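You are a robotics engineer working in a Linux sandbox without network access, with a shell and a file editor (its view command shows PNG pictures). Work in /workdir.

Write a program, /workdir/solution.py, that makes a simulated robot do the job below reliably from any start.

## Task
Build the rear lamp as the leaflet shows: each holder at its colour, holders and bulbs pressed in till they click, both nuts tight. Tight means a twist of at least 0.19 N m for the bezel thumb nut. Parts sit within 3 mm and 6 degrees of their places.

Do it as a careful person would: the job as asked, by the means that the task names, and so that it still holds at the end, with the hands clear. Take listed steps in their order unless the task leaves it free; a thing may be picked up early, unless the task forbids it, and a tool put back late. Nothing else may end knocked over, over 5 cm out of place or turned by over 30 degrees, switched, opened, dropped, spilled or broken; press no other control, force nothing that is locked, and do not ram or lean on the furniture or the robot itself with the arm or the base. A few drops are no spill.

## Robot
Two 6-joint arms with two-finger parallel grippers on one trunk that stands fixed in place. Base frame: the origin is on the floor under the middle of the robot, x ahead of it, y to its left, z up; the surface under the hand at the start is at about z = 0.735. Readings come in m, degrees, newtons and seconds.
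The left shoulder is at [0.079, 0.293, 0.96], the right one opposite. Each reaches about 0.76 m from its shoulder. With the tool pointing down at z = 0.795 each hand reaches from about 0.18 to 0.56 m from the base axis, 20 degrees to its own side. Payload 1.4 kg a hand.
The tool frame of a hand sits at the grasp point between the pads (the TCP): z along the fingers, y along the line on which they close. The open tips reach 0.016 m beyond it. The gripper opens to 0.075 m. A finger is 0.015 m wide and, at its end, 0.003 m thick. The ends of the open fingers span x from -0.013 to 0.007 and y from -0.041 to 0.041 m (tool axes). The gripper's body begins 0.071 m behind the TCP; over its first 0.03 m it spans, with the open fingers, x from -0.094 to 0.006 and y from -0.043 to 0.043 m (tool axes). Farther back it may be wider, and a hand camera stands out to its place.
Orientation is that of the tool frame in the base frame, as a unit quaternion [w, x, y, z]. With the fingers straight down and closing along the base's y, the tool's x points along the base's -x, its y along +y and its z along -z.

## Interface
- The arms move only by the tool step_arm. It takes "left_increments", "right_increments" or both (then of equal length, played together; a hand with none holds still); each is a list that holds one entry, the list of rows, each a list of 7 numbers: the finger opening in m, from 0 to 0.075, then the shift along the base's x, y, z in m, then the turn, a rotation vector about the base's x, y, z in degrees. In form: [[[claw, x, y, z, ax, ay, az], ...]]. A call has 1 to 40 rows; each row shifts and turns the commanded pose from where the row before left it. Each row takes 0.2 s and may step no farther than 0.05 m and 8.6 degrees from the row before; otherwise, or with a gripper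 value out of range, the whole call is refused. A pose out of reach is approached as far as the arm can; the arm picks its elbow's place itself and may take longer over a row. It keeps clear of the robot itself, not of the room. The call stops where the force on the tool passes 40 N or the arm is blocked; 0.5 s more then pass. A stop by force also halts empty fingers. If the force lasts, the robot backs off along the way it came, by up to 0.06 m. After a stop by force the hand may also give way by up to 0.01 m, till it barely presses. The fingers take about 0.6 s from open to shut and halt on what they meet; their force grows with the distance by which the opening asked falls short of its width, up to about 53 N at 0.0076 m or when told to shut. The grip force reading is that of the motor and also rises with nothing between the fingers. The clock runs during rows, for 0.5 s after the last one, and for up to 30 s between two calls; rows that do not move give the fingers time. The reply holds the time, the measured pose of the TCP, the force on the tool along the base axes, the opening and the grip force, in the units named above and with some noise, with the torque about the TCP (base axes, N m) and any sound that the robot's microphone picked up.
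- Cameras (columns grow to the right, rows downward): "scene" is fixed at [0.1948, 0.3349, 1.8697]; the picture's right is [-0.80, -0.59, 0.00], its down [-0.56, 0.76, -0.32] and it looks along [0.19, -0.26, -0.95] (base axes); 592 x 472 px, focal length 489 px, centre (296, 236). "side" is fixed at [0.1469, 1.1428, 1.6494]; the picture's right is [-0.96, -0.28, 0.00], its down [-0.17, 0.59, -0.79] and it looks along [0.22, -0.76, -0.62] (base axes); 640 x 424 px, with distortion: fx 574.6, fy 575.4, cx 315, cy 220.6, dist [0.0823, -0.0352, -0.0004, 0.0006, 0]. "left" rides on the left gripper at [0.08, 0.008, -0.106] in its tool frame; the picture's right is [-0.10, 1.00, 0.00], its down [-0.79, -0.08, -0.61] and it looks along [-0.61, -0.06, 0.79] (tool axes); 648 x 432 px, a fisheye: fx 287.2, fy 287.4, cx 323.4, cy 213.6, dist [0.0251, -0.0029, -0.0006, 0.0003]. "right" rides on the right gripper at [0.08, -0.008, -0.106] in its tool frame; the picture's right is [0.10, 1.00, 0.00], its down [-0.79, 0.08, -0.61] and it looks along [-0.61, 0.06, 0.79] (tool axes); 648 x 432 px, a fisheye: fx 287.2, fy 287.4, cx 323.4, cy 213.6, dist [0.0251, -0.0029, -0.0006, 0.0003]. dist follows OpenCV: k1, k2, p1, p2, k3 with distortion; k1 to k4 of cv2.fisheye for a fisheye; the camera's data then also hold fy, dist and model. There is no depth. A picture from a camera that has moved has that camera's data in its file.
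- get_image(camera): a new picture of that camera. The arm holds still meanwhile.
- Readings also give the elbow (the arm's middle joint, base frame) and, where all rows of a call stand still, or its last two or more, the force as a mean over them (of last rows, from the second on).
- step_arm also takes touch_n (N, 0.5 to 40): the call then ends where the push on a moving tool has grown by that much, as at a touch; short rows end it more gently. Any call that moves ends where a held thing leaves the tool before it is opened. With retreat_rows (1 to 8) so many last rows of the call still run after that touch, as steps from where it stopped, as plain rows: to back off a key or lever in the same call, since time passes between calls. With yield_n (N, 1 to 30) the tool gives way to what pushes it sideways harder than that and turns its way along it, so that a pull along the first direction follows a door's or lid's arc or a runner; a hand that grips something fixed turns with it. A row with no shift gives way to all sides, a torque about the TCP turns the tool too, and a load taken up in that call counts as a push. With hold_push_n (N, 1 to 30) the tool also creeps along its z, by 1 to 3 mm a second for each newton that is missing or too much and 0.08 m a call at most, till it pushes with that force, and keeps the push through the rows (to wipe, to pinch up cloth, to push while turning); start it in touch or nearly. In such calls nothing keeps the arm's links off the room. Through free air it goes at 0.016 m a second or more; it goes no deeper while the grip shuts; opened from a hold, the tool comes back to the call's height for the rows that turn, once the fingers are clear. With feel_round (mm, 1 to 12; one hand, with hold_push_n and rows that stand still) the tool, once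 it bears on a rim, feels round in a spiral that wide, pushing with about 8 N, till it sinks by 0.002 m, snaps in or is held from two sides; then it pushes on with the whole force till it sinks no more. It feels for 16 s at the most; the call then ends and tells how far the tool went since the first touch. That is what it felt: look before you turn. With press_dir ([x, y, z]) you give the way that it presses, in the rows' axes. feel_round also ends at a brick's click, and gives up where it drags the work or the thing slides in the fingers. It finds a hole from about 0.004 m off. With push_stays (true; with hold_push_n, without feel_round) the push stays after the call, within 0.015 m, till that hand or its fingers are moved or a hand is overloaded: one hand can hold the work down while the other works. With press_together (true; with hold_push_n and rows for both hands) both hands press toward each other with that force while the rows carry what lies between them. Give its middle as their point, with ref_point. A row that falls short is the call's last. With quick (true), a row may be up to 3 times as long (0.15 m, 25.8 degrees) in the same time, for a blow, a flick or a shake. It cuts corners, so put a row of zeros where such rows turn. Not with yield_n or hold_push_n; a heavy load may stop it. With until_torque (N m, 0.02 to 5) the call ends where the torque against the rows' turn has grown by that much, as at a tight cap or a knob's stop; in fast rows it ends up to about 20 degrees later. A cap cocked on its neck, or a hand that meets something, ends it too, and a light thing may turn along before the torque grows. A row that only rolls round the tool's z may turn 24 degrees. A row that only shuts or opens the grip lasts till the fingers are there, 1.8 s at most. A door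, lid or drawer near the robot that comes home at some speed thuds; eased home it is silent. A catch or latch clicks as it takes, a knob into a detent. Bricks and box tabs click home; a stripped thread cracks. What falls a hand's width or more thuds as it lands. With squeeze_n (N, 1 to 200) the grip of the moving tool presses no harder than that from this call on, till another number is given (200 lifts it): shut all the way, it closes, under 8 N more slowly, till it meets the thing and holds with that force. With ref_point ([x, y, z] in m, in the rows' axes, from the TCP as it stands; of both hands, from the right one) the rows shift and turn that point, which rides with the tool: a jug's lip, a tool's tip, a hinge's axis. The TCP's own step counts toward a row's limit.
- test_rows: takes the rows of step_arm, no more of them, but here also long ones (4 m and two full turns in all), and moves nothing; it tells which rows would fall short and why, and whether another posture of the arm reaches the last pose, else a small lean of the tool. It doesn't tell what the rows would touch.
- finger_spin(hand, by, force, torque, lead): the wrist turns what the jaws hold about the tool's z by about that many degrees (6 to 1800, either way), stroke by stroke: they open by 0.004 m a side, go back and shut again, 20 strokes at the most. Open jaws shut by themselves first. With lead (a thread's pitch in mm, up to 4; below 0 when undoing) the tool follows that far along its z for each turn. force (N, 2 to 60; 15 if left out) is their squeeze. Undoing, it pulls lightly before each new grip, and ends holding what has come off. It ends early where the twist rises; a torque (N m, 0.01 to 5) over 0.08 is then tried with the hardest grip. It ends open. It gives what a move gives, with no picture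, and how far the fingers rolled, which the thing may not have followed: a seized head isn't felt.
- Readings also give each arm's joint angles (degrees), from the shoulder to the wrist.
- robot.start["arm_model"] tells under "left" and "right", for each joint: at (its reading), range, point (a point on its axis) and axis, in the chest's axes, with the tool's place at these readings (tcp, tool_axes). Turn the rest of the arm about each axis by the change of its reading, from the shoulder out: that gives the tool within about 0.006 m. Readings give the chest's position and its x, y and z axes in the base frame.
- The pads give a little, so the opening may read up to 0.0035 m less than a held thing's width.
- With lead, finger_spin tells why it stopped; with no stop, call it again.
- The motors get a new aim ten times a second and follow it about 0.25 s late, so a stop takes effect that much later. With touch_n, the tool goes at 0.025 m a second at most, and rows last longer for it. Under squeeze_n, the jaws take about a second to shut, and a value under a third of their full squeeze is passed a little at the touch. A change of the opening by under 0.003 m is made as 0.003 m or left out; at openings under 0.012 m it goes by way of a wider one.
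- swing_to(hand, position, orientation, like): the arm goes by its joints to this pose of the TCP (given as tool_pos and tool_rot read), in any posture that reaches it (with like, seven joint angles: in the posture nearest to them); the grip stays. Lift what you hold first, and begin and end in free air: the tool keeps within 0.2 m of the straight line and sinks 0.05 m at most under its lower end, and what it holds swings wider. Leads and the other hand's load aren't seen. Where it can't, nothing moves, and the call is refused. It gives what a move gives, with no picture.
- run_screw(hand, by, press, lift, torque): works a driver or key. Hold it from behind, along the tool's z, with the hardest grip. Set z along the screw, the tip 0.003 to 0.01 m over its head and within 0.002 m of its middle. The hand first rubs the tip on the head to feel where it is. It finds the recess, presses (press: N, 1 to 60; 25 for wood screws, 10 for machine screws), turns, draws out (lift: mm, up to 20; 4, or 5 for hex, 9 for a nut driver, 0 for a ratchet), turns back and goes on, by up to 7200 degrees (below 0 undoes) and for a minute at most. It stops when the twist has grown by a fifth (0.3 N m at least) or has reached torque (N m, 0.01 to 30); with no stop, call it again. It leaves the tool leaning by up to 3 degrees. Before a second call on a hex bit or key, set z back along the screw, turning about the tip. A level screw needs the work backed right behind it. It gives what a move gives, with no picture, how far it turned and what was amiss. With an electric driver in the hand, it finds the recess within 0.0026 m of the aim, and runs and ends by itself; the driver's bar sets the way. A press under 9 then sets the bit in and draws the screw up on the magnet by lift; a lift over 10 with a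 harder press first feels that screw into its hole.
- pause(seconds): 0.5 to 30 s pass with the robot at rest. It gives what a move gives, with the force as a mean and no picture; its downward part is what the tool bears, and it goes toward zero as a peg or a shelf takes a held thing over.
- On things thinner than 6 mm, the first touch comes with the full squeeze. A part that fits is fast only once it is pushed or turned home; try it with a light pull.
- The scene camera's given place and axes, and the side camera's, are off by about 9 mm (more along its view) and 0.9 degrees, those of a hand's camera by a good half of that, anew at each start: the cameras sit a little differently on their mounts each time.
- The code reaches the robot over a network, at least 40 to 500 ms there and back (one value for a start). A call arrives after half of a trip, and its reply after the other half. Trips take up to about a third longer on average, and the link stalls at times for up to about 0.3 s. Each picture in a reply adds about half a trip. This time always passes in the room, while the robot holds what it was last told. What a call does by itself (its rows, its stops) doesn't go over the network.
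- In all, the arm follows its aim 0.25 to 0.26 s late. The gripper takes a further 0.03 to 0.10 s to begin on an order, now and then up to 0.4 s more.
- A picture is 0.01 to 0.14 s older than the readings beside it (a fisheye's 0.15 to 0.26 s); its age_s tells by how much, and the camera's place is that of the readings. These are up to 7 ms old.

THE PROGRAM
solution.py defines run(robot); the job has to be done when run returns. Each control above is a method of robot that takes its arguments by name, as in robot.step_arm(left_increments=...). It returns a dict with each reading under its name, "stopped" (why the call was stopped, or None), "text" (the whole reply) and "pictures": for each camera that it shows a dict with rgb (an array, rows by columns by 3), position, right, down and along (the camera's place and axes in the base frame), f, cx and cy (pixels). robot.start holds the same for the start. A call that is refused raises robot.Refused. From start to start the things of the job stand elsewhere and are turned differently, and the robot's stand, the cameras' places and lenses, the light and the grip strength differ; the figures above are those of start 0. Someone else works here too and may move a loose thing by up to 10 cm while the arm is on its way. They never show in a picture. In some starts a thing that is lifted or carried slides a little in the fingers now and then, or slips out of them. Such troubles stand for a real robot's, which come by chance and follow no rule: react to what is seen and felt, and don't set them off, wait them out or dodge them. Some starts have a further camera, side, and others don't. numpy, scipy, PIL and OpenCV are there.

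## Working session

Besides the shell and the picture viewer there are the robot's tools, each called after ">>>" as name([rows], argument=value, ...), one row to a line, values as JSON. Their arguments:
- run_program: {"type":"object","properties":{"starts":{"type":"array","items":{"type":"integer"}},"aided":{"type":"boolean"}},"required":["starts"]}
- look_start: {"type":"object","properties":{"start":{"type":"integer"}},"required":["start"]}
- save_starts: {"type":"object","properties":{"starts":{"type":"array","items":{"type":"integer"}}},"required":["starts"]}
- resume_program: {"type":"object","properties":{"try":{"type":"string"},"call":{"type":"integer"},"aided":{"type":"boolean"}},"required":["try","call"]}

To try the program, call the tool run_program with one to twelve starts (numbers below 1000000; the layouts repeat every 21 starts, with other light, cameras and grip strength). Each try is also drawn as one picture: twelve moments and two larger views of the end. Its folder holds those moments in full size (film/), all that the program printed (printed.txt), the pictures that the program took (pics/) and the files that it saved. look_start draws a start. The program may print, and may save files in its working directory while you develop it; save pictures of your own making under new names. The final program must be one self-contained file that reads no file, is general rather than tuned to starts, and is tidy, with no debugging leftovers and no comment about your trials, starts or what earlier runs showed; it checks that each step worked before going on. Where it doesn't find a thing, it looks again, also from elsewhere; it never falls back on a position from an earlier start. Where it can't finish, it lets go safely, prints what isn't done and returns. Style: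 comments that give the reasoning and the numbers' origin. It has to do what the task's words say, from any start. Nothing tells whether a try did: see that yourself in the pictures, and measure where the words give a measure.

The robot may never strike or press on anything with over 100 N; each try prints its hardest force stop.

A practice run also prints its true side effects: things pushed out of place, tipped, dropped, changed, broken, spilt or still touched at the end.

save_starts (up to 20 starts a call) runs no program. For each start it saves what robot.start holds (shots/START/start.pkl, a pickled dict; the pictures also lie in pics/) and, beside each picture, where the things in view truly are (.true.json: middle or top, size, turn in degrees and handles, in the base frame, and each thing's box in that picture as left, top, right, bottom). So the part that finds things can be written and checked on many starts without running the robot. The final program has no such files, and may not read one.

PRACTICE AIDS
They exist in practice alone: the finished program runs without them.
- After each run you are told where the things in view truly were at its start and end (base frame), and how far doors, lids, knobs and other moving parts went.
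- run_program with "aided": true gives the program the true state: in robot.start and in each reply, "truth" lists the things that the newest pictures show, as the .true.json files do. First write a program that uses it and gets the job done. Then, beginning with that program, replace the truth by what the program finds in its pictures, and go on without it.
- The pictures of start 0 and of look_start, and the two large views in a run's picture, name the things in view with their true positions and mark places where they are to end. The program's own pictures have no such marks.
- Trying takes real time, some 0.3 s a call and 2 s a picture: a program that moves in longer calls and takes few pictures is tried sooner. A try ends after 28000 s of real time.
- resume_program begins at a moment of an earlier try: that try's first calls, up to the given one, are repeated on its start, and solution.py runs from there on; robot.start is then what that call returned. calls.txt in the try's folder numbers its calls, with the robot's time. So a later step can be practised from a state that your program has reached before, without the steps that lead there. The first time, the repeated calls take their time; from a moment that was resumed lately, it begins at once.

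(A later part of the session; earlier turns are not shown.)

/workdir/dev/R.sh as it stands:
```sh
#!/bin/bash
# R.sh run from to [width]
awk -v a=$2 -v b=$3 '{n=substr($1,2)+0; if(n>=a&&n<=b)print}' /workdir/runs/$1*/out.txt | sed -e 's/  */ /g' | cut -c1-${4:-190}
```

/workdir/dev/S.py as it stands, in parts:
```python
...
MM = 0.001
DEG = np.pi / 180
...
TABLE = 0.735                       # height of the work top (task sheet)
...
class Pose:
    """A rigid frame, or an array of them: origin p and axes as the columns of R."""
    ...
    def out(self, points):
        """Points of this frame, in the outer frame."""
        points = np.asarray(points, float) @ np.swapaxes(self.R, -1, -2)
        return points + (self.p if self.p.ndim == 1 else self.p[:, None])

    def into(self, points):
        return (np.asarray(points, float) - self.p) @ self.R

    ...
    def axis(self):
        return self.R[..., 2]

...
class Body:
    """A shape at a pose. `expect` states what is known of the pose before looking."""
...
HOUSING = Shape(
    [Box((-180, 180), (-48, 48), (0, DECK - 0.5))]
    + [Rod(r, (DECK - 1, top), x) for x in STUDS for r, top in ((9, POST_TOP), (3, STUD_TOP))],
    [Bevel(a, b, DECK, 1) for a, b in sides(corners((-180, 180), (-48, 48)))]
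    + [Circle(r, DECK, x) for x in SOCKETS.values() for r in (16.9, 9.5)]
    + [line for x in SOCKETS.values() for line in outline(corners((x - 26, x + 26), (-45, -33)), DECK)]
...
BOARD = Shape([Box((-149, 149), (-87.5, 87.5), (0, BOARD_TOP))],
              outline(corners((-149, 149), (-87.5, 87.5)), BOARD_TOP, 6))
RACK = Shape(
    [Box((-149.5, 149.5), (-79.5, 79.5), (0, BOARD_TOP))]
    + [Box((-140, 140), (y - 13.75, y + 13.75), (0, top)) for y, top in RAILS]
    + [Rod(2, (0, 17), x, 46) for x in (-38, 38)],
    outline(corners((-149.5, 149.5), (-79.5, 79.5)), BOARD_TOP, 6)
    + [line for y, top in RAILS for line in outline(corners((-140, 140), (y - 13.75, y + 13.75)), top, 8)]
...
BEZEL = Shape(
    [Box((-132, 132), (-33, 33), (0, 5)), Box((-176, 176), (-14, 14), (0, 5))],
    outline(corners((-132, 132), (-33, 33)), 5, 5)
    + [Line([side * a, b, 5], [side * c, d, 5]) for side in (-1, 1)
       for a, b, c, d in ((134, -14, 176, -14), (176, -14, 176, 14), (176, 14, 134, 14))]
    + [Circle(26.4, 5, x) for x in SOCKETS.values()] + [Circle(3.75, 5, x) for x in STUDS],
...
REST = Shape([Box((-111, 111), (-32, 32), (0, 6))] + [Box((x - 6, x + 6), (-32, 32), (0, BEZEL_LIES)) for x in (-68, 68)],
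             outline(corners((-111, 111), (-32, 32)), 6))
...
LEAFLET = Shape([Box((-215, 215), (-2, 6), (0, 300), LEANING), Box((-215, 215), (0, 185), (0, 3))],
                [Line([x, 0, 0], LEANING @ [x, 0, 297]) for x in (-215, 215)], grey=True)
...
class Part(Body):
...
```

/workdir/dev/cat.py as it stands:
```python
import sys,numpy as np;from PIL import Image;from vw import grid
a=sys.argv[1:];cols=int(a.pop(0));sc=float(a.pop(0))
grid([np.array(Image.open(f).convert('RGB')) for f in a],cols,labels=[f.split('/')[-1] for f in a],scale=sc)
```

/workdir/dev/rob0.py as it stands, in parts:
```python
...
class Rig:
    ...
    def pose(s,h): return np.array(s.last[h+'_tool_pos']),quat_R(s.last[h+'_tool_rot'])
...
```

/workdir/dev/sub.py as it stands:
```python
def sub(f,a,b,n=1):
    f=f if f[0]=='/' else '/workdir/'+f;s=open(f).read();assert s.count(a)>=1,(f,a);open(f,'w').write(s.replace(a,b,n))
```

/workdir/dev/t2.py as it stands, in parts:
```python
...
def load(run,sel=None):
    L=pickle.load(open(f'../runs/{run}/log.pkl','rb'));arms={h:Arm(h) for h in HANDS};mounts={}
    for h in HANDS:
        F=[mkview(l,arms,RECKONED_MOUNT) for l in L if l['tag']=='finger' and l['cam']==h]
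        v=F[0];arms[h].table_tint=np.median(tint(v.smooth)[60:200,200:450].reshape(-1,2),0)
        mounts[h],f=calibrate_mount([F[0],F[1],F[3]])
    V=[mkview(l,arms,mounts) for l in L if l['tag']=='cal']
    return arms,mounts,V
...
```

View /workdir/tmp/m.png

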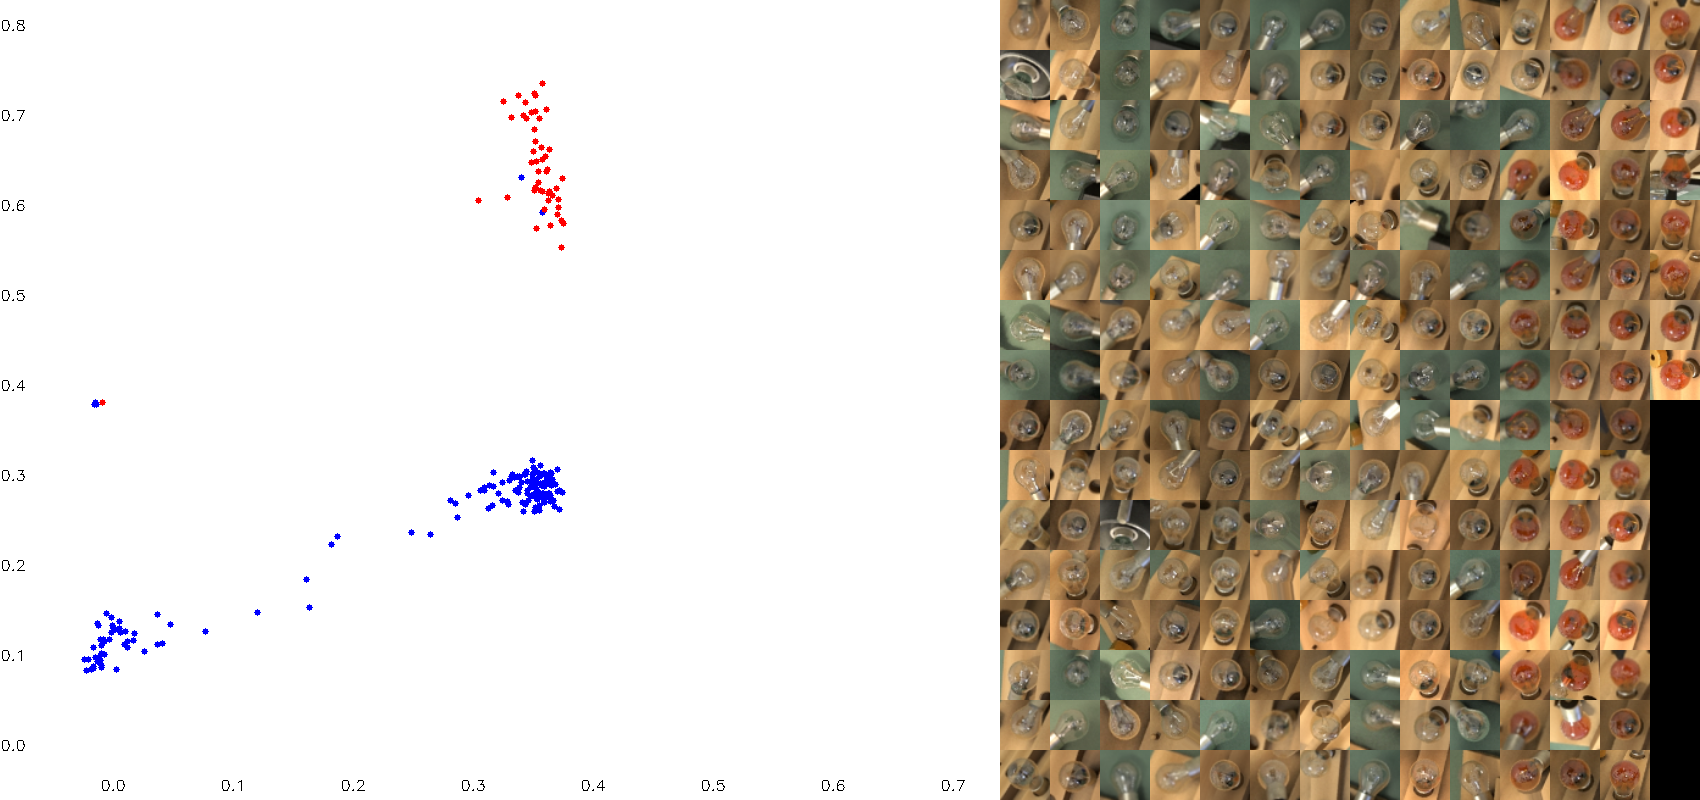

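```bash
cd /workdir; dev/R.sh 035_start229 1324 1385 200 | grep -v "push\|hover\|lowered"; grep "furniture" runs/035_start229/out.txt | cut -c1-220; cat dev/a10.py; echo; dev/R.sh 035_start226 1830 2380 200 | grep -v "SLID?" | cut -c1-190 | grep -v "found .*\(lens\|nut\)" | head -120
```

```text
[1324] sight q [-22.44 14.08 119.15 46.48 0.04 62.94] 0.76 88 drift [ 0.24 0.17 0.11 -0.04 0.01 0.07] moved in tool [ 0.16 0.18 -0.17 0.06 -0.33 0.25]
[1324] SEAT ('nut', 'brass') -162 1 [-0.35 0.17 -0.11 0.04 0.62 0.04] 0.88
[1325] checkpoint 18 ('nut', 'brass') t=2372.8 real=5827 cpu=198 rss=354
[1334] found brass nut [ 601.62 -485.3 743.47] tilt 179.88 merit 0.88 [-0.6 -1.76 0.13]
[1334] TROUBLE the fingers cannot get at the brass nut
[1334] at take:2357 < put_in:2379 < work:2649
[1349] plate 6 0.83 [299.72 1.71 735. ] -90.22 [0.59 0.36 0.35 0.06 0.07 0.11]
[1349] SEAT ('nut', 'brass') -162 6 [ 0.47 0.19 -0.83 0.62 -0.24 -0.01] 0.71
[1373] found brass nut [ 602.41 -484.4 743.26] tilt 179.75 merit 0.90 [ 0.79 0.9 -0.2 ]
[1373] checkpoint 18 ('nut', 'brass') t=2458.2 real=5901 cpu=204 rss=354
[1381] found brass nut [ 601.65 -484.93 743.6 ] tilt 179.84 merit 0.91 [-0.77 -0.53 0.34]
[1381] TROUBLE the fingers cannot get at the brass nut
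[1381] at take:2357 < put_in:2379 < work:2649
[58] furniture 20 [-0.55  0.55] [(array([450., -35.]), -92), (array([572., -19.]), -84), (array([476., 334.]), -91), (array([ 482., -397.]), -90), (array([662., -35.]), -84)] [0.65 0.83 0.43 0.05 0.09 0.13] [0.89, 0.85, 
[145] furniture 63 [-0.72  0.65] [(array([450., -34.]), -92), (array([572., -18.]), -84), (array([476., 334.]), -91), (array([ 482., -397.]), -90), (array([662., -34.]), -84)] [0.6  0.79 0.4  0.05 0.06 0.1 ] [0.89, 0.84,
import S,dbg,sys,pickle,time
from S import *
S.log=print
job=dbg.loads('/workdir/runs/034_start220/ck/688.pkl',vars(S))
room=job.room;room.shunned=[];arms=list(job.arms.values());arm=arms[0]
part=[p for p in job.loose() if p.sort[0]=='cup'][0]
seat=job.housing.pose@flat(.102,0,part.kind.seat)
t=time.time();c,g=plan_grip(room,arms,part,seat,7);print(c,time.time()-t,in_the_way(room,arms,part,seat,7,c))
if g:
    P=part.pose@g.hold;print(arm.slack(P)/DEG,[p.p for p in route(room,arm,PARK['left'],P.shifted(EZ*.055),WIDE)],arm.slack(P.shifted(EZ*.055))/DEG)
print([(str(b),b.middle) for b in job.loose() if b.middle[1]>0])

[1830] MOVED clear signal bulb [0.312, -0.033, 0.784] tilt 1 yaw 165.00
[1830] checkpoint 11 ('bulb', 'clear') t=4082.4 real=4388 cpu=360 rss=479
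[1839] found clear bulb [ 554.9 -487.79 754.59] tilt 80.95 merit 0.67 [ 2.92 -1.38 0.07]
[1839] grip clear bulb right cost 8.23 tilt 9.05 width 24.00 opening 35.00
[1839] grip clear bulb right cost 8.23 tilt 9.05 width 24.00 opening 35.00
[1841] lowered 42 [-2.35 2.22 -6.63 0.23 0.44 -0.25] lag [-3.83 -0.25 0.14 0.35 -0.6 -0.29]
[1842] sight q [ -26.27 61.17 54.46 56.8 8.2 -107.99] 0.46 68 drift [-3.17 -1.25 0.4 0.02 0.16 -0.07] moved in tool [ 3.58 0.69 0.77 0.03 0.18 -0.56]
[1843] lowered 22 [-0.44 -1.73 6.26 0.05 -0.32 -0.38] lag [-3.47 1.58 -6.24 0.29 -0.26 0.07]
[1844] sight q [ -26.31 62.31 54.02 55.23 8.49 -107.51] 0.50 70 drift [-3.1 -0.81 0.46 -0. 0.18 -0.01] moved in tool [-0.5 -0.6 0.3 0.06 -0. 1.17]
[1849] hover 0 [ 0.7 -0.31 0.19]
[1851] lowered 0 [-0.18 0.21 0.36 -0.03 -0.17 0.15] lag [-4.36 2.87 -6.39 0.57 -0.04 0.01]
[1853] shut 24.50 of 24.00 26.50 [0.5 0.4 0.03 0.14 0.02 0.28]
[1855] in hand 0.53 [-0.15 -0.2 0.29 0. 0.47 0.45] TRUE d [10.5 3.5 -0.8] tilt 82 mine 80.6
[1855] purpose lay
[1857] in hand 0.55 [ 0.14 0.14 -0.53 0.01 -0.61 -0.27] TRUE d [17. 2.5 1.2] tilt 83 mine 82.8
[1860] lowered -1 [-0.22 0.04 -0.19 -0.05 -0.05 -0.03] lag [-6.75 0.45 -5.57 0.17 0.88 0.15]
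[1870] found clear bulb [ 369.54 -300.56 745.17] tilt 81.05 merit 0.74 [-0.32 -0.58 0.47]
[1870] grip clear bulb right cost 5.14 tilt 41.05 width 24.00 opening 35.00
[1872] lowered 42 [-2.45 0.67 -0.75 -0.06 0.04 -0.07] lag [-3.83 0.82 -4.34 0.19 0.54 -0.16]
[1873] sight q [ 0.9 0.81 160.04 -26.21 -0.08 1.41] 0.71 44 drift [ 0.07 -0.3 -0.02 -0.01 -0.01 0.03] moved in tool [-0.49 0.73 -0.34 0.65 0.13 0.62]
[1874] lowered 22 [ 0.22 -0.54 -0.63 0.12 0.37 -0.13] lag [-4.17 1.4 -3.62 0.09 0.19 -0.05]
[1875] sight q [ 1.33 7.84 160.34 -33.07 -1.05 0.35] 0.88 40 drift [ 0.23 -0.05 -0.24 0. 0.03 0. ] moved in tool [-0.02 0.03 -0.71 -0.02 -0.76 0.15]
[1878] hover 0.50 [0.53 0.1 1.17]
[1880] lowered 0 [-0.72 -0.65 0.34 -0.19 0.23 -0.08] lag [-5.7 1.36 -4.31 -0.09 0.33 -0.16]
[1882] shut 22.70 of 24.00 31.10 [ 1.13 -0.22 0.99 -0.32 -0.49 -0.1 ]
[1884] in hand 0.71 [ 0.22 -0.09 -0.2 -0.27 -0.05 -0.22] TRUE d [21.6 2.1 -1.2] tilt 80 mine 80.3
[1884] purpose loose
[1886] lowered 0 [ 0.16 -0.06 -0.82 0.02 0.02 -0.04] lag [-6.41 0.92 -5.33 0.51 0.8 0.03]
[1887] in hand 0.89 [ 0.2 -0.16 0.16 -0.46 -0.34 -0.38] TRUE d [11.9 0.6 -6.5] tilt 9 mine 0.3
[1887] sight q [ 15.79 39.67 103.33 55.79 33.67 -51.58] 0.90 828 drift [-0.17 -0.3 0.33 0.04 -0.25 -0. ] moved in tool [0.49 0.76 0.82 0.23 0.09 0.03]
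[1888] lowered 0 [-1.19 -0.76 -0.11 -0.02 0.31 -0.23] lag [-5.19 1.73 -5.17 0.53 0.48 0.25]
[1889] in hand 0.94 [ 0.38 -0.13 0.05 -0.37 -0.44 -0.31] TRUE d [11.8 0.4 -6.5] tilt 10 mine 0.7
[1889] sight q [ 15.82 41.46 102.96 55.36 33.77 -51.54] 0.89 909 drift [-0.02 -0. 0.31 0.05 -0.23 0. ] moved in tool [-0.06 0.38 -0.2 -0.15 -0.03 -0.01]
[1894] hover 0 [-1.43 1.37 2.93]
[1895] push 36.34 0 -> [-1.4 1.67 6.66 0.54 0.72 -0.21] [-0.98 -0.56 6.6 ] 
[1896] push 31.34 2.50 -> [-1.48 1.38 10.37 0.54 0.72 -0.21] [-0.76 -0.54 10.11] 
[1897] push 46.34 0 -> [-1.69 1.78 -2.32 0.48 0.47 -0.09] [1.34 0.03 4.62] 
[1898] in hand 0.55 [ 0.31 -0.12 0.08 -0.35 -0.39 -0.29] TRUE d [10.9 0.3 -4.7] tilt 13 mine 0.9
[1898] sight q [ 15.97 41.92 102.98 54.9 34.4 -51.39] 0.89 918 drift [-0.24 0.29 1.76 0.44 0.06 -0.01] moved in tool [-2.48 0.02 0.22 0.12 -0.46 -0.18]
[1903] hover 0 [ 5.86 -0.45 -5.53]
[1904] push 36.34 0 -> [ 5.91 0.42 -1.11 -0.17 -1.51 0.17] [1.1 0.31 3.18] 
[1905] push 31.34 2.50 -> [ 5.42 0.53 2.47 -0.21 -1.1 0.01] [ 0.07 -0.16 7.18] 
[1906] push 27.54 2.50 -> [ 2.35 0.74 4.9 0.17 -0.47 -0.04] [-0.16 -0.81 7.63] 
[1907] push 46.34 0 -> [ 2.7 0.42 -10.42 -0.01 -0.52 -0.11] [1.1 1.58 0.35] 
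[1908] in hand 0.74 [ 0.29 -0.06 0.42 -0.17 -0.67 -0.14] TRUE d [10.4 2.8 -7.3] tilt 11 mine 1.1
[1908] sight q [ 15.81 43.14 101.93 53.51 33.16 -51.53] 0.88 905 drift [ 0.06 0.12 0.72 0.25 -0.26 0.02] moved in tool [ 1.69 -0.35 -0.43 -0.06 0.39 0.17]
[1909] >> step_arm stopped in row 5 (right hand): the held thing left the tool; the commanded pose is now the measured one
[1909] TROUBLE a move was stopped (stopped in row 5 (right hand): the held thing left the tool; the commanded pose is now the measured one)
[1909] at run:1450 < line:1483 < hover:2514 < insert:2488 < assemble:2416 < put_in:2381 < work:2649
[1910] MOVED clear signal bulb [0.309, -0.101, 0.786] tilt 8 yaw -124.00
[1925] plate 6 0.83 [299.15 -3.18 735. ] -90.15 [0.42 0.63 0.43 0.05 0.15 0.11]
[1951] found clear bulb [ 300.39 -107.28 757.16] tilt 2.36 merit 0.56 [ 0.48 0.37 -0.63]
[1951] checkpoint 11 ('bulb', 'clear') t=4352.7 real=4708 cpu=378 rss=479
[1959] found clear bulb [ 300.7 -106.93 756.64] tilt 2.81 merit 0.59 [ 0.32 0.34 -0.52]
[1959] TROUBLE the fingers cannot get at the clear bulb
[1959] at take:2357 < put_in:2379 < work:2649
[1960] MOVED clear signal bulb [0.312, -0.101, 0.785] tilt 3 yaw -126.00
[1974] plate 6 0.88 [299.5 -2.87 735. ] -90.15 [0.78 0.66 0.26 0.05 0.11 0.08]
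[1996] checkpoint 11 ('bulb', 'clear') t=4476.2 real=4811 cpu=393 rss=479
[2134] AIM OFF left [ 4.57 1.31 15.79 -0.1 -0.72 0.28]
[2150] AIM OFF left [ 7.58 2.69 14.73 -0.97 -0.64 0.31]
[2152] AIM OFF left [ 6.27 2.53 14.04 0.24 -0.82 0.23]
[2176] AIM OFF left [ 5.37 2.48 14.58 0.44 -0.46 0.03]
[2192] AIM OFF left [ 5.95 2.2 14.23 0.24 -0.82 0.3 ]
[2208] AIM OFF left [ 7.78 7.45 17.75 1.15 -0.77 0.59]
[2210] AIM OFF left [ 5.16 4.83 16.62 0.22 -0.97 -0.12]
[2214] AIM OFF left [ 2.62 2.71 15.03 0.06 -0.02 0.59]
[2234] AIM OFF left [ 7.55 4.72 18.07 0.42 -1.03 -0.45]
[2238] AIM OFF left [ 7.43 4.65 18.43 0.29 -0.76 -0.47]
[2239] found clear bulb [ 299.05 -103.55 766.89] tilt 14.91 merit 0.53
[2248] found clear bulb [ 299.32 -103.18 766.04] tilt 16.11 merit 0.49 [ 0.27 0.37 -0.85]
[2248] grip clear bulb left cost 7.10 tilt 7.51 width 24.00 opening 28.00
[2251] lowered 42 [-1.18 -0.89 -3.11 0.1 0.56 -0.43] lag [ 4.79 4.69 14.42 -0.32 0.05 0.11]
[2252] sight q [-62.29 60.7 46.26 77.1 -3.7 -89.24] 0.38 36 drift [-1.24 -0.28 -0.11 -0.08 -0.02 -0.04] moved in tool [ 0.86 1.36 -1.5 -0.09 0.07 -0.06]
[2253] lowered 22 [-2.1 1.36 -0.57 0.33 0.52 -0.11] lag [ 6.89 3.36 15.11 -0.65 -0.48 0.23]
[2254] sight q [-62.21 60.28 50.77 73.06 -3.53 -88.95] 0.34 35 drift [-1.78 -0.26 -0.67 -0.06 -0.01 0.03] moved in tool [ 0.22 0.82 -0.58 0.2 0.07 0.07]
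[2259] hover 0 [ 0.79 0.7 -0.87]
[2261] lowered 0 [ 0.14 -0.34 2.22 0.07 -0.03 -0. ] lag [ 4.21 3.47 5.91 -0.23 0.59 -0.2 ]
[2262] lowered 0 [-0.15 -0.22 0.84 0.04 0.08 0.01] lag [ 4.34 3.7 5.08 -0.26 0.52 -0.2 ]
[2264] shut 22.30 of 24.00 32.10 [-0.34 0.02 -1.35 0.03 0.08 -0.11]
[2266] SLID
[2266] in hand 0.52 [-0.03 -0.08 -0.12 0.43 -0.3 0.11] TRUE d [11.4 1.2 1.3] tilt 4 mine 21.3
[2266] purpose home
[2267] AIM OFF left [ 6.35 2.82 15.28 -0.13 -0.23 0.32]
[2268] lowered 0 [-1.98 -0.2 0.21 0.2 0.03 0.27] lag [ 8.27 3.13 15.03 -0.28 -0.24 0.04]
[2269] in hand 0.23 [ 0.09 -0.04 0.19 -0.05 0.66 -0.01] TRUE d [20. 9.8 19.3] tilt 21 mine 1.2
[2269] sight q [-48.58 48.22 71.61 57.83 -12.49 93.07] 0.33 816 drift [ 6.74 -7.77 -0.53 0.28 -0.58 -0.26] moved in tool [ 0.2 17.11 -0.09 -0.25 0.45 -0.1 ]
[2270] lowered 0 [ 1.3 -0.38 0.14 -0.15 0.22 0.23] lag [ 6.94 3.54 14.91 -0.12 -0.45 -0.17]
[2271] in hand 0.17 [-0.08 -0.05 -0.04 -0.11 0.3 -0.03] TRUE d [19.4 10.4 19.3] tilt 21 mine 0.7
[2271] TROUBLE the thing has slipped in the fingers
[2271] at check_load:2223 < take_aim:2399 < line_up:2410 < insert:2485 < assemble:2416 < put_in:2381 < work:2649
[2272] MOVED rear lamp housing [0.3, 0.013, 0.771] tilt 0 yaw -93.00
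[2272] MOVED reflector cup [0.294, -0.089, 0.768] tilt 0 yaw -6.00
[2272] MOVED reflector cup [0.301, 0.047, 0.768] tilt 0 yaw -135.00
[2272] MOVED reflector cup [0.297, -0.02, 0.768] tilt 0 yaw 19.00
[2272] MOVED reflector cup [0.305, 0.115, 0.768] tilt 0 yaw -56.00
[2272] MOVED orange bulb holder [0.306, 0.115, 0.76] tilt 0 yaw 7.00
[2272] MOVED amber flasher bulb [0.306, 0.115, 0.784] tilt 0 yaw -146.00
[2272] MOVED red bulb holder [0.302, 0.047, 0.76] tilt 1 yaw -59.00
[2272] MOVED clear signal bulb [0.309, -0.083, 0.825] tilt 21 yaw 84.00
[2272] MOVED blue bulb holder [0.298, -0.021, 0.76] tilt 0 yaw 57.00
[2272] MOVED clear signal bulb [0.298, -0.021, 0.784] tilt 0 yaw 161.00
[2278] lowered 1 [-1.2 1.45 -0.09 0.12 0.16 -0.18] lag [ 5.85 2.94 11.6 -0.13 -0.19 0.05]
[2285] AIM OFF left [ 5.32 3.97 14.27 0.15 -0.58 0.2 ]
[2287] AIM OFF left [ 4.85 1.89 15.24 -0.46 0.05 -0.27]
[2293] plate 6 0.88 [287.07 10.22 735. ] -94.06 [0.96 0.56 0.23 0.08 0.15 0.08]
[2315] checkpoint 11 ('bulb', 'clear') t=5255.8 real=5504 cpu=455 rss=479
[2321] AIM OFF left [ 5.5 3.56 14.12 0.51 -0.59 0.26]
[2324] found clear bulb [367.78 288.26 745.8 ] tilt 80.93 merit 0.66 [ -0.97 -13.24 -12.7 ]
[2324] grip clear bulb left cost 3.44 tilt 25.93 width 24.00 opening 35.00
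[2326] lowered 42 [-2.91 -1.41 -1.58 0.09 0.65 -1.07] lag [ 7.49 3.65 12.47 -0.38 -0.18 0.16]
[2327] sight q [-24.58 36.29 111.04 43.7 25.43 -63.38] 0.61 68 drift [ 0.39 -0.77 -0.56 -0.02 -0.01 -0. ] moved in tool [ 1.15 -1.48 0.05 -0.21 -0.5 0.4 ]
[2328] lowered 22 [ 3. -1.65 1.32 0.19 -0.29 0. ] lag [ 4.48 5.34 11.09 -0.55 0.13 0.15]
[2329] sight q [-24.07 38.69 111.31 40.02 25.31 -63.35] 0.56 68 drift [-0.3 -0.46 0.08 0. 0.01 0.03] moved in tool [-0.18 1.3 0.56 -0.43 -0.22 0.43]
[2332] hover 0.50 [-0.49 0.19 -0.19]
[2334] lowered 0 [ 1.16 -0.72 -0.64 -0.09 0.05 -0.05] lag [ 5.09 2.65 12.21 -0.35 -0.12 0.07]
[2336] shut 24.10 of 24.00 26.70 [ 1.57 -0.83 -0.75 -0.18 -0.24 0.13]
[2338] in hand 0.47 [ 0.15 0.14 -0.44 -0.03 -0.49 0.05] TRUE d [10.1 3.8 -1.2] tilt 81 mine 79.8
[2338] purpose loose
[2340] lowered 0 [-0.89 -1.01 1.64 -0.03 -0.34 -0.07] lag [ 3.94 4.42 11.35 -0.5 0.59 -0.04]
```

```bash
cd /workdir; cp -r src tmp/src_bak_035; cat src/p6_rig.py; grep "found brass nut" runs/035_start229/out.txt | head -3; cd dev; python3 - <<'E'
import pickle,numpy as np
from S import *
np.set_printoptions(precision=1,suppress=True)
for l in range(21):
    d=pickle.load(open(f'/workdir/tmp/layout/{l}.pkl','rb'))
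    B=[Body(sh,Pose(*b)) for sh,b in zip((HOUSING,BOARD,RACK,BEZEL,LEAFLET,REST),d['B'])]
    o=[]
    for so,p,R in d['F']:
        P=Part(so,Pose(p,R));t=np.arccos(P.pose.axis[2])/DEG
        if t>120: o.append(f'{P} UPSIDE {t:.0f}')
        for b,h in ((B[1],(149,87.5)),(B[2],(149.5,79.5))):
            m=b.pose.into(P.middle)/MM;low=(P.pose.out(P.skin)[:,2].min()-TABLE)/MM
            e=np.array(h)-np.abs(m[:2])
            if low>5 and e.min()>-5 and e.min()<14: o.append(f'{P} t{t:.0f} edge {e} ax {np.abs(P.pose.axis@b.pose.R)[:2]} low {low:.0f}')
        if l==19 and so[0]=='nut': o.append(f'nut {P.middle*1000} {t:.0f}')
    print(l,o)
E
```

```text
# ----------------------------------------------------------------------------------------------
# Moving. Poses are true ones; the arm's model turns them into what the motors have to read.
# ----------------------------------------------------------------------------------------------

WIDE = 0.075
LONGEST_ROW = 0.04                                  # which keeps a row's turn under 8.6 degrees, too
STIFFNESS = np.array([80, 80, 80, 10, 10, 10])      # of the joints, N m per rad: their lag under a known push


class Rig:
    def __init__(self, robot):
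        self.robot, self.reply, self.clicks = robot, robot.start, 0
        self.arms = {hand: Arm(hand) for hand in HANDS}
        self.mount = dict(RECKONED_MOUNT)
        self.aim = {hand: self.reading(hand) for hand in HANDS}       # the commanded poses
        self.drift = {hand: np.zeros(6) for hand in HANDS}            # the model's error just here
        self.opening = {hand: WIDE for hand in HANDS}

    def reading(self, hand):
        turned = Rotation.from_quat(np.roll(self.reply[hand + "_tool_rot"], -1))
        return Pose(self.reply[hand + "_tool_pos"], turned.as_matrix())

    def joints(self, hand):
        return self.arms[hand].inverse(self.reading(hand))

    def tool(self, hand):
        return self.arms[hand].true_pose(self.joints(hand)).nudged(self.drift[hand])

    def lag(self, hand):
        return self.aim[hand].minus(self.reading(hand))

    def width(self, hand):
        return self.reply[hand + "_gripper_width"]

    def force(self, hand):
        return np.array(self.reply.get(hand + "_mean force") or self.reply[hand + "_force"])

    def twist(self, hand):
        """The torque with which the tool turns clockwise, seen from above."""
        return self.reply[hand + "_ft_torque"][2]

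    def look(self, hand):
        """A picture is older than its pose, so it only counts once the arm has come to rest."""
        for _ in range(3):
            before = self.reading(hand)
            picture = self.call("get_image", camera=hand)["pictures"][hand]
            if np.linalg.norm(self.reading(hand).p - before.p) < 0.4 * MM:
                break
            log("still moving", self.reading(hand).minus(before) / s6)   #D
        return View(picture, self.arms[hand], self.mount[hand], self.width(hand))

    def trust(self, view):
        """Moves from here on start at the place where this view was found to be."""
        self.drift[view.arm.hand] = view.tool.minus(view.reckoned())

    def call(self, control, **arguments):
        try:
            reply = getattr(self.robot, control)(**arguments)
        except self.robot.Refused as refusal:
            raise Trouble(f"{control} was refused: {refusal}")
        dbg.heard(reply, control)   #D
        self.reply = {**{key: value for key, value in self.reply.items() if "mean" not in key}, **reply}
        self.clicks += sum(line.startswith("heard") and ("snap" in line or "click" in line) for line in reply["text"].split("\n"))
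        return reply

    def play(self, paths, **options):
        """Sends the hands through lists of commanded poses. Returns why they stopped, or None."""
        paths = {hand: [pose for ends in zip([self.aim[hand]] + path, path) for pose in between(*ends, LONGEST_ROW)] for hand, path in paths.items()}
        longest = max(map(len, paths.values()))
        for first in range(0, longest, 40):
            rows, passed = {}, {hand: [self.aim[hand]] for hand in paths}
            for hand, path in paths.items():
                passed[hand] += [path[min(i, len(path) - 1)] for i in range(first, min(first + 40, longest))]
                steps = [b.minus(a) for a, b in zip(passed[hand], passed[hand][1:])]
                rows[hand + "_increments"] = [[[self.opening[hand], *map(float, s[:3]), *map(float, s[3:] / DEG)] for s in steps]]
            reply = self.call("step_arm", **rows, **options)
            stopped = reply["stopped"] or ("out of reach" if "out of reach" in reply["text"] else None)
            for hand in paths:
                self.aim[hand] = self.aim_after_stop(hand, passed[hand]) if stopped else passed[hand][-1]
            dbg.joints(self, paths)   #D
            if stopped:
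                return stopped
        return None

    def aim_after_stop(self, hand, passed):
        """A stop sets the command back to where the tool is. A row out of reach leaves it that much
        short of the row as the reply says, which under a press is still well beyond the tool."""
        short = re.search(r"out of reach.*?row (\d+).*?short by ([\d.]+) m and ([\d.]+)", self.reply["text"])
        if self.reply["stopped"] or not short:
            return self.reading(hand)
        asked = passed[int(short[1])]
        gap = self.reading(hand).minus(asked).reshape(2, 3)
        return asked.nudged((unit(gap) * np.minimum(np.linalg.norm(gap, axis=1), [float(short[2]), float(short[3]) * DEG])[:, None]).ravel())

    def run(self, paths, **options):
        """As play, for moves that nothing should stop."""
        stopped = self.play(paths, **options)
        if stopped:
            raise Trouble(f"a move was stopped ({stopped})")

    def joint_path(self, hand, goals, pace=0.035):
        """Commanded poses along straight lines in joint space, within a row's limits."""
        arm, path = self.arms[hand], []
        q = arm.inverse(self.aim[hand])
        for goal in goals:
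            fine = arm.forward(np.linspace(q, goal, 21))
            fastest = max(np.linalg.norm(np.diff(fine.p, axis=0), axis=1).max() / pace,
                          np.linalg.norm(logm(fine.R[1:] @ np.swapaxes(fine.R[:-1], 1, 2)), axis=1).max() / (230 * DEG * pace))
            path += [arm.forward(x) for x in np.linspace(q, goal, int(20 * fastest) + 2)[1:]]
            path, q = path + path[-1:], goal           # a row of rest keeps the lagging arm from cutting the corner
        return path

    def go(self, hand, *poses, pace=0.035):
        """A move through free air."""
        arm = self.arms[hand]
        self.drift[hand] = np.zeros(6)
        path = self.joint_path(hand, [arm.joints_for(pose) for pose in poses], pace)
        self.run({hand: path + path[-1:]})
        if np.abs(self.aim[hand].minus(self.reading(hand)) / s6).max() > 14: log("AIM OFF", hand, self.aim[hand].minus(self.reading(hand)) / s6)   #D

    def command_for(self, hand, pose, lag=np.zeros(6), wind=0):
        """The command, kept within the arm's reach, under which a lagging tool comes to this pose."""
        arm = self.arms[hand]
        command = arm.forward(arm.joints_for(pose.nudged(-self.drift[hand])) + wind).nudged(lag)
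        return arm.forward(arm.inverse(command))

    def line(self, hand, goal, pace=0.01):
        """Takes the tool straight to the goal. Friction keeps each joint behind its command by
        about as much as on the last move, provided that it goes on the same way."""
        lag = self.lag(hand)
        path = [self.command_for(hand, pose, lag) for pose in between(self.tool(hand), goal, pace)]
        self.run({hand: path + path[-1:]})

    def push(self, hand, pose, lag, newtons, point):
        """Leads the tool to this pose and pushes down through this point. The joints are springs,
        so each is commanded past its place by its own share of the load."""
        _, pivots, axes = self.arms[hand].chain(self.joints(hand))
        wind = np.sum(axes * np.cross(point - pivots, -EZ * newtons), -1) / STIFFNESS
        path = between(self.aim[hand], self.command_for(hand, pose, lag, wind), 4 * MM)
        return self.play({hand: path + path[-1:] * 2})

    def set_fingers(self, hand, opening, **options):
        self.opening[hand] = float(np.clip(opening, 0, WIDE))
        self.play({hand: [self.aim[hand]] * 3}, **options)


def between(start, goal, pace):
    """Even steps from one pose to another; a turn counts as if on a lever of 0.27 m."""
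    step = goal.minus(start)
    n = int(max(np.linalg.norm(step[:3]), np.linalg.norm(step[3:]) * 0.27) / pace) + 1
    return [start.nudged(step * (i + 1) / n) for i in range(n)]


[145]   found brass nut [ 659.16 -358.45  743.33] tilt 0.23 merit 0.97
[145]   found brass nut [ 602.22 -483.54  743.33] tilt 179.77 merit 0.91
[1194]   found brass nut [ 658.41 -359.83  743.41] tilt 0.14 merit 0.96 [-0.75 -1.38  0.08]
0 ['grey cup t0 edge [12.4 57.9] ax [0. 0.] low 9']
1 ['grey cup t0 edge [61.9  8.6] ax [0. 0.] low 9']
2 ['orange holder t90 edge [38.6 -0.1] ax [1. 0.] low 9', 'brass nut t0 edge [90.6  2.4] ax [0. 0.] low 9']
3 ['grey cup t0 edge [ 9.7 28.5] ax [0. 0.] low 9']
4 ['red lens t0 edge [11.8 28.5] ax [0. 0.] low 9', 'brass nut t0 edge [64.2  2.9] ax [0. 0.] low 9']
5 ['grey cup t0 edge [55.8  2.7] ax [0. 0.] low 9']
6 []
7 ['red lens t0 edge [38.6 11. ] ax [0. 0.] low 9']
8 ['brass nut t0 edge [70.6  8.2] ax [0. 0.] low 9']
9 ['red lens t0 edge [27.7 12. ] ax [0. 0.] low 9', 'grey cup t0 edge [30.  13.1] ax [0. 0.] low 9', 'brass nut t0 edge [64.2  4.3] ax [0. 0.] low 9']
10 ['red lens t0 edge [13.4 26.4] ax [0. 0.] low 9']
11 []
12 []
13 []
14 ['grey cup t0 edge [27.4  9.3] ax [0. 0.] low 9', 'grey cup t0 edge [112.3   7.5] ax [0. 0.] low 9', 'white holder t90 edge [128.6   1.8] ax [1. 0.] low 9', 'brass nut t0 edge [94.4 11. ] ax [0. 0.] low 9']
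15 ['clear lens t0 edge [12.9 63.5] ax [0. 0.] low 9', 'grey cup t0 edge [ 2.7 76.8] ax [0. 0.] low 9']
16 ['red lens t0 edge [13.4 60.3] ax [0. 0.] low 9', 'grey cup t0 edge [32.8  2.7] ax [0. 0.] low 9', 'orange holder t90 edge [7.5 2. ] ax [1.  0.3] low 9', 'brass nut t0 edge [92.1  8. ] ax [0. 0.] low 9']
17 ['red lens t0 edge [59.2 10.2] ax [0. 0.] low 9', 'grey cup t0 edge [12.2  8.5] ax [0. 0.] low 9', 'grey cup t0 edge [121.6   8.8] ax [0. 0.] low 9']
18 ['grey cup t0 edge [ 4.4 27.3] ax [0. 0.] low 9']
19 ['grey cup t0 edge [109.   13.1] ax [0. 0.] low 9', 'nut [ 658.9 -359.4  743.4] 0', 'nut [ 601.2 -484.2  738.8] 2']
20 ['amber lens t0 edge [103.    5.4] ax [0. 0.] low 9', 'grey cup t0 edge [93.5 13.2] ax [0. 0.] low 9']
```

```bash
cd /workdir/dev; python3 a1.py ../runs/035_start226/stock/1959.pkl 0.2995 -0.105 0.785; cp ../tmp/m.png ../tmp/m1.png; python3 a1.py ../runs/035_start226/stock/2248.pkl 0.2995 -0.105 0.785 | tail -8; cp ../tmp/m.png ../tmp/m2.png;python3 cat.py 2 0.7 ../tmp/m1.png ../tmp/m2.png; grep "lowered" ../runs/035_start226/out.txt | awk 'NR%6==0' | cut -c1-130; sed -n 95,150p ../src/p3_shape.py
```

```text
{('bulb', 'clear'): 1} 4
['HOUSING'] [299.   -2.5 735. ] -89.9 0.54
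['BEZEL'] [602.2  -5.5 759. ] -93.6 0.63
['BOARD'] [531.5 373.6 735. ] -90.7 1.0
['RACK'] [ 518.2 -354.6  734.9] -91.1 0.95
['LEAFLET'] [704.2   2.5 735. ] -82.0 0.0
['REST'] [602.2  -5.5 735. ] -93.6 0.43
clear bulb [ 300.7 -106.9  756.6] tilt 3 merit 0.59 agree 0.47 paint 1.00 unrest 4.8 n 4
near
clear bulb [ 300.7 -106.9  756.6] tilt 3 merit 0.59 agree 0.47 paint 1.00 unrest 4.8 n 4
clear bulb [ 312.9 -110.3  788.9] tilt 81 merit 0.44 agree 0.26 paint 0.73 unrest 1.2 n 4
clear bulb [ 312.8 -110.7  780. ] tilt 70 merit 0.42 agree 0.35 paint 0.97 unrest 2.6 n 4
clear bulb [ 301.2 -100.8  760.5] tilt 18 merit 0.36 agree 0.51 paint 1.00 unrest 7.6 n 4
clear bulb [ 312.7 -106.4  780.5] tilt 110 merit 0.32 agree 0.35 paint 0.68 unrest 3.2 n 4
clear bulb [ 294.2 -102.2  766.3] tilt 84 merit 0.32 agree 0.27 paint 0.96 unrest 4.2 n 4
clear bulb [312.6 -99.9 770. ] tilt 68 merit 0.31 agree 0.32 paint 0.84 unrest 3.6 n 4
clear bulb [297.9 -97.8 766.2] tilt 55 merit 0.28 agree 0.41 paint 0.93 unrest 7.3 n 4
clear bulb [ 299.3 -103.2  766. ] tilt 16 merit 0.49 agree 0.42 paint 1.00 unrest 4.5 n 4
clear bulb [ 302.5 -107.7  775.6] tilt 41 merit 0.47 agree 0.46 paint 0.87 unrest 3.0 n 4
clear bulb [ 301.  -106.4  756. ] tilt 3 merit 0.38 agree 0.46 paint 1.00 unrest 5.2 n 4
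clear bulb [ 305.6 -104.7  771.8] tilt 83 merit 0.38 agree 0.33 paint 0.84 unrest 3.2 n 4
clear bulb [ 301.  -103.2  757.6] tilt 13 merit 0.36 agree 0.51 paint 1.00 unrest 5.2 n 4
clear bulb [ 299.6 -101.1  759.5] tilt 14 merit 0.36 agree 0.43 paint 1.00 unrest 5.3 n 4
clear bulb [ 308.8 -103.1  763.6] tilt 126 merit 0.31 agree 0.42 paint 0.88 unrest 4.5 n 4
clear bulb [ 303.9 -103.5  765.7] tilt 84 merit 0.31 agree 0.38 paint 0.86 unrest 4.8 n 4
[178]    lowered 0 [-0.59  0.13 -0.66 -0.04  0.31  0.  ] lag [ 0.13  0.61 -2.04 -0.11 -0.17 -0.02]
[247]    lowered 42 [ 3.01 -0.46  2.81  0.09 -0.6  -0.08] lag [-0.81  1.39 -1.17 -0.08  0.42  0.24]
[295]    lowered 22 [-0.59 -0.25  0.17  0.14 -0.24 -0.19] lag [-2.79  0.69 -3.93 -0.21  0.6   0.25]
[385]    lowered -1 [0.96 0.23 1.11 0.05 0.2  0.08] lag [-3.   -2.59 -4.5  -0.2  -0.24 -0.19]
[437]    lowered 42 [ 2.16 -0.11  1.44  0.05 -0.22  0.05] lag [-5.13 -0.1  -5.85 -0.12  0.5   0.01]
[475]    lowered 0 [-0.32  0.48  0.93  0.04 -0.04  0.09] lag [-3.25 -0.12 -4.36 -0.06  0.4   0.02]
[519]    lowered 0 [-0.12 -1.17 -0.18 -0.1   0.04 -0.  ] lag [-4.45 -1.22 -5.3  -0.33  0.34  0.42]
[575]    lowered 0 [ 0.72 -1.51  0.46  0.53 -0.19 -0.44] lag [ 0.07  2.54  1.45 -0.46  0.35  0.24]
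[646]    lowered 42 [-2.25 -0.91 -0.79  0.18  0.5  -0.14] lag [ 2.54  2.42  1.05 -0.16 -0.2   0.12]
[685]    lowered 22 [ 2.45 -0.05  0.87 -0.28 -0.4  -0.11] lag [ 1.58 -0.13  2.03  0.23 -0.09  0.16]
[1547]    lowered 0 [ 1.    0.27  3.51  0.11 -0.39  0.01] lag [-7.66  1.83 -6.52 -0.25  0.72  0.01]
[1615]    lowered 0 [-0.77  0.56  0.28  0.1   0.02 -0.13] lag [ 3.94  0.17  6.5  -0.2  -0.17  0.35]
[1653]    lowered 0 [ 0.    0.79  1.15  0.06 -0.17 -0.17] lag [-7.47  0.76 -5.52 -0.64  0.26  0.11]
[1719]    lowered 22 [ 0.44  0.04 -0.68  0.24  0.11 -0.23] lag [-5.95  1.78 -3.58  0.38 -0.03  0.15]
[1822]    lowered 0 [ 0.09  0.72 -1.03  0.05  0.08  0.09] lag [ 4.56  1.78  6.82  0.07 -0.18  0.27]
[1874]    lowered 22 [ 0.22 -0.54 -0.63  0.12  0.37 -0.13] lag [-4.17  1.4  -3.62  0.09  0.19 -0.05]
[2261]    lowered 0 [ 0.14 -0.34  2.22  0.07 -0.03 -0.  ] lag [ 4.21  3.47  5.91 -0.23  0.59 -0.2 ]
[2328]    lowered 22 [ 3.   -1.65  1.32  0.19 -0.29  0.  ] lag [ 4.48  5.34 11.09 -0.55  0.13  0.15]
[2370]    lowered 0 [ 0.18  0.21  1.4   0.08 -0.04  0.09] lag [ 5.33  3.71  9.47 -0.29 -0.07 -0.15]
[2446]    lowered 42 [ 1.58  0.32  4.97  0.32 -0.99  0.06] lag [ 5.26  6.09 11.86  0.4   0.68  0.24]
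[2486]    lowered 22 [ 1.03  0.71  2.8  -0.14 -0.05 -0.28] lag [4.16 1.99 8.62 0.23 0.18 0.07]
[2529]    lowered 0 [-1.23 -0.2  -1.32 -0.19  0.21 -0.06] lag [ 5.13  3.64 12.65  0.44  0.33  0.17]
[2627]    lowered 0 [ 1.2   0.18  0.58  0.15 -0.05 -0.13] lag [-1.38  1.73 -2.17 -0.34  0.29 -0.43]
[2729]    lowered 42 [-0.53  1.17 -1.35  0.02  0.23  0.3 ] lag [-0.06  2.17 -2.37  0.26  0.13 -0.02]
[2782]    lowered 22 [-0.13 -0.03 -0.22 -0.   -0.14 -0.11] lag [ 1.03  2.79 -3.17 -0.08  0.49 -0.04]
[2822]    lowered 0 [-0.12  0.06  1.05 -0.02  0.06  0.06] lag [ 6.9   4.   15.9  -0.14 -0.38 -0.16]
[2964]    lowered 42 [-1.05 -1.42 -0.28 -0.3   0.08  0.35] lag [-0.54  1.57 -2.31  0.23 -0.35 -0.82]

    def __init__(self, radius, z, above):
        self.radius, self.centre, self.above = radius * MM, EZ * z * MM, above * MM

    def seen_from(self, eye):
        toward, near = unit(eye - self.centre), self.radius / np.linalg.norm(eye - self.centre)
        R = swing(EZ, toward) @ turn(2, np.linspace(0, 2 * np.pi, 36, endpoint=False))
        points = self.centre + self.radius * (toward * near + R[..., 0] * np.sqrt(1 - near ** 2))
        keep = points[:, 2] > self.above
        return points[keep], R[keep, :, 1]


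class Bevel:
    """A chamfered top edge: its upper crease shows from outside, its lower one from across the top."""

    def __init__(self, a, b, z, size):
        self.corner, self.out = np.r_[a, z] * MM, np.cross(unit(np.r_[np.subtract(b, a), 0]), EZ)
        self.near = Line(np.r_[a, z] - size * self.out, np.r_[b, z] - size * self.out, 6)
        self.far = Line(np.r_[a, z - size], np.r_[b, z - size], 6)

    def seen_from(self, eye):
        return (self.near if (eye - self.corner) @ self.out > 0 else self.far).seen_from(eye)


class Moved:
    """An edge of another shape, at that shape's pose."""

    def __init__(self, edge, pose):
        self.edge, self.pose = edge, pose

    def seen_from(self, eye):
        points, tangents = self.edge.seen_from(self.pose.into(eye))
        return self.pose.out(points), tangents @ self.pose.R.T


def corners(xs, ys):
    return [(xs[0], ys[0]), (xs[1], ys[0]), (xs[1], ys[1]), (xs[0], ys[1])]


def sides(points):
    return zip(points, points[1:] + points[:1])


def outline(points, z, step=4):
    return [Line([*a, z], [*b, z], step) for a, b in sides(points)]


class Shape:
    def __init__(self, solids, edges, holes=(), grey=False):
        self.solids, self.edges, self.holes, self.grey = solids, edges, holes, grey
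        points = np.concatenate([edge.seen_from(np.array([0.3, 0, 0]))[0] for edge in edges])
        self.middle = (points.min(0) + points.max(0)) / 2
        self.radius = np.linalg.norm(points - self.middle, axis=1).max() + 3 * MM
        self.skin = np.r_[points[::3], points[::3] * [1, 1, 0]]      # stands for the shape while it is carried

    def distance(self, points):
```

View /workdir/tmp/m.png

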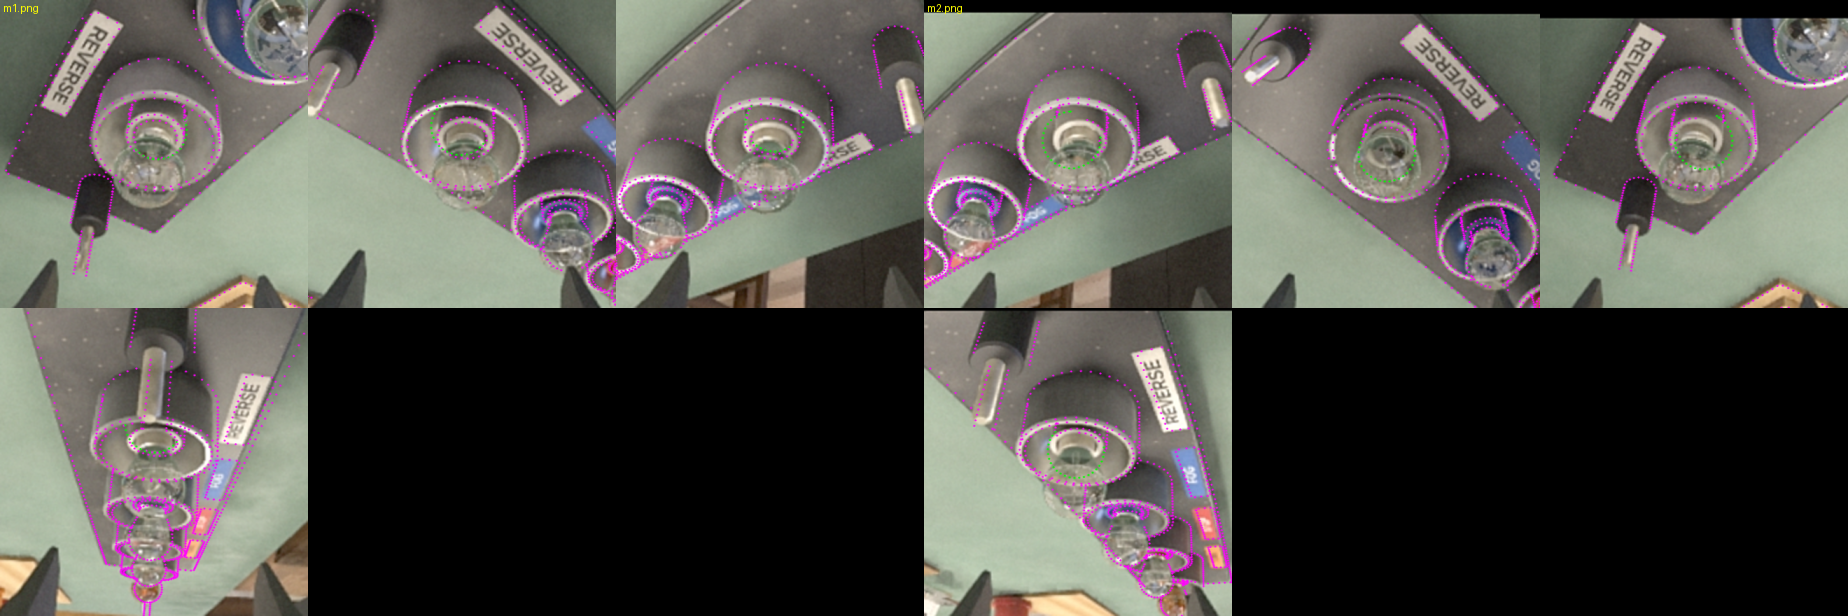

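```bash
cd /workdir; for s in 221 222 225 227 228 229; do echo $s $(grep -c "AIM OFF" runs/035_start$s/out.txt); grep "lowered" runs/035_start$s/out.txt | awk 'NR%25==0' | sed 's/.*lag//' | tr '\n' ' ' | tr -s ' '; echo; done; cat dev/e2.py; sed -n 1,107p src/p5_find.py | grep -n "def " 
```

```text
221 0
 [ 1.81 -3.46 -1.83 -0.41 0.38 -0. ] [ 0.77 -0.57 -0.17 0.08 -0.37 -0.05] [ 1.75 -0.48 -0.51 -0.15 -0.05 0.36] [ 2.14 -0.08 -1.33 0.37 0.31 -0.37] [ 0.07 0.95 -1.43 0.66 0.69 -0.34] 
222 0
 [ 0.21 2.02 -1.27 -0.33 0.35 -0.3 ] [-2.52 -0.48 -1.78 -0.01 0.36 -0.42] [-1.81 1.63 -1.49 0.3 0.65 0.05] [-1.96 1.77 -0.61 0.26 0.01 -0.46] [-1.05 0.54 1.38 -0.8 0.23 -0.56] 
225 0
 [-1.46 0.07 -0.76 -0.08 0.43 -0.37] [-0.99 -1.56 2.7 0.12 -0.51 0.12] 
227 0
 [-1.11 -3.35 -0.58 0.32 0.48 -0.24] [-2.73 0.31 4.37 -0.34 -0.72 -0.01] 
228 0
 [-1.7 -0.59 -0.53 0.04 0.27 -0.41] [ 0.82 -0.07 -0.18 -0.34 -0.25 -0.35] [-2.99 -0.17 0.56 -0.14 0.55 -0.18] [-0.28 0.47 -0.45 0.37 -0.04 -0.56] [ 0.05 2.82 -1.99 0.39 0.32 -0.43] 
229 0
 [-2.06 -1.93 -3.57 -0.39 0.46 0.12] [ 2. -2. -0.65 0.26 0.04 0.1 ] [ 0.02 1. 1.36 -0.38 -0.24 0.36] [ 0.06 -2.25 -0.4 0.33 0.59 0.12] [ 3.39 0.05 1. -0.03 0.49 0.42] 
from sub import sub
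def cut(f,a,b,new):
    f='/workdir/src/'+f;s=open(f).read();i=s.index(a);j=s.index(b,i) if b else len(s);open(f,'w').write(s[:i]+new+s[j:])
13:def likeness(colours, name):
18:def ring_mean(image, inner, outer):
25:def find_rings(view):
43:def calibrate_on_housing(views):
56:    def measure(reach):
70:def search_flat(views, shape, foot, xs, ys, yaws):
```

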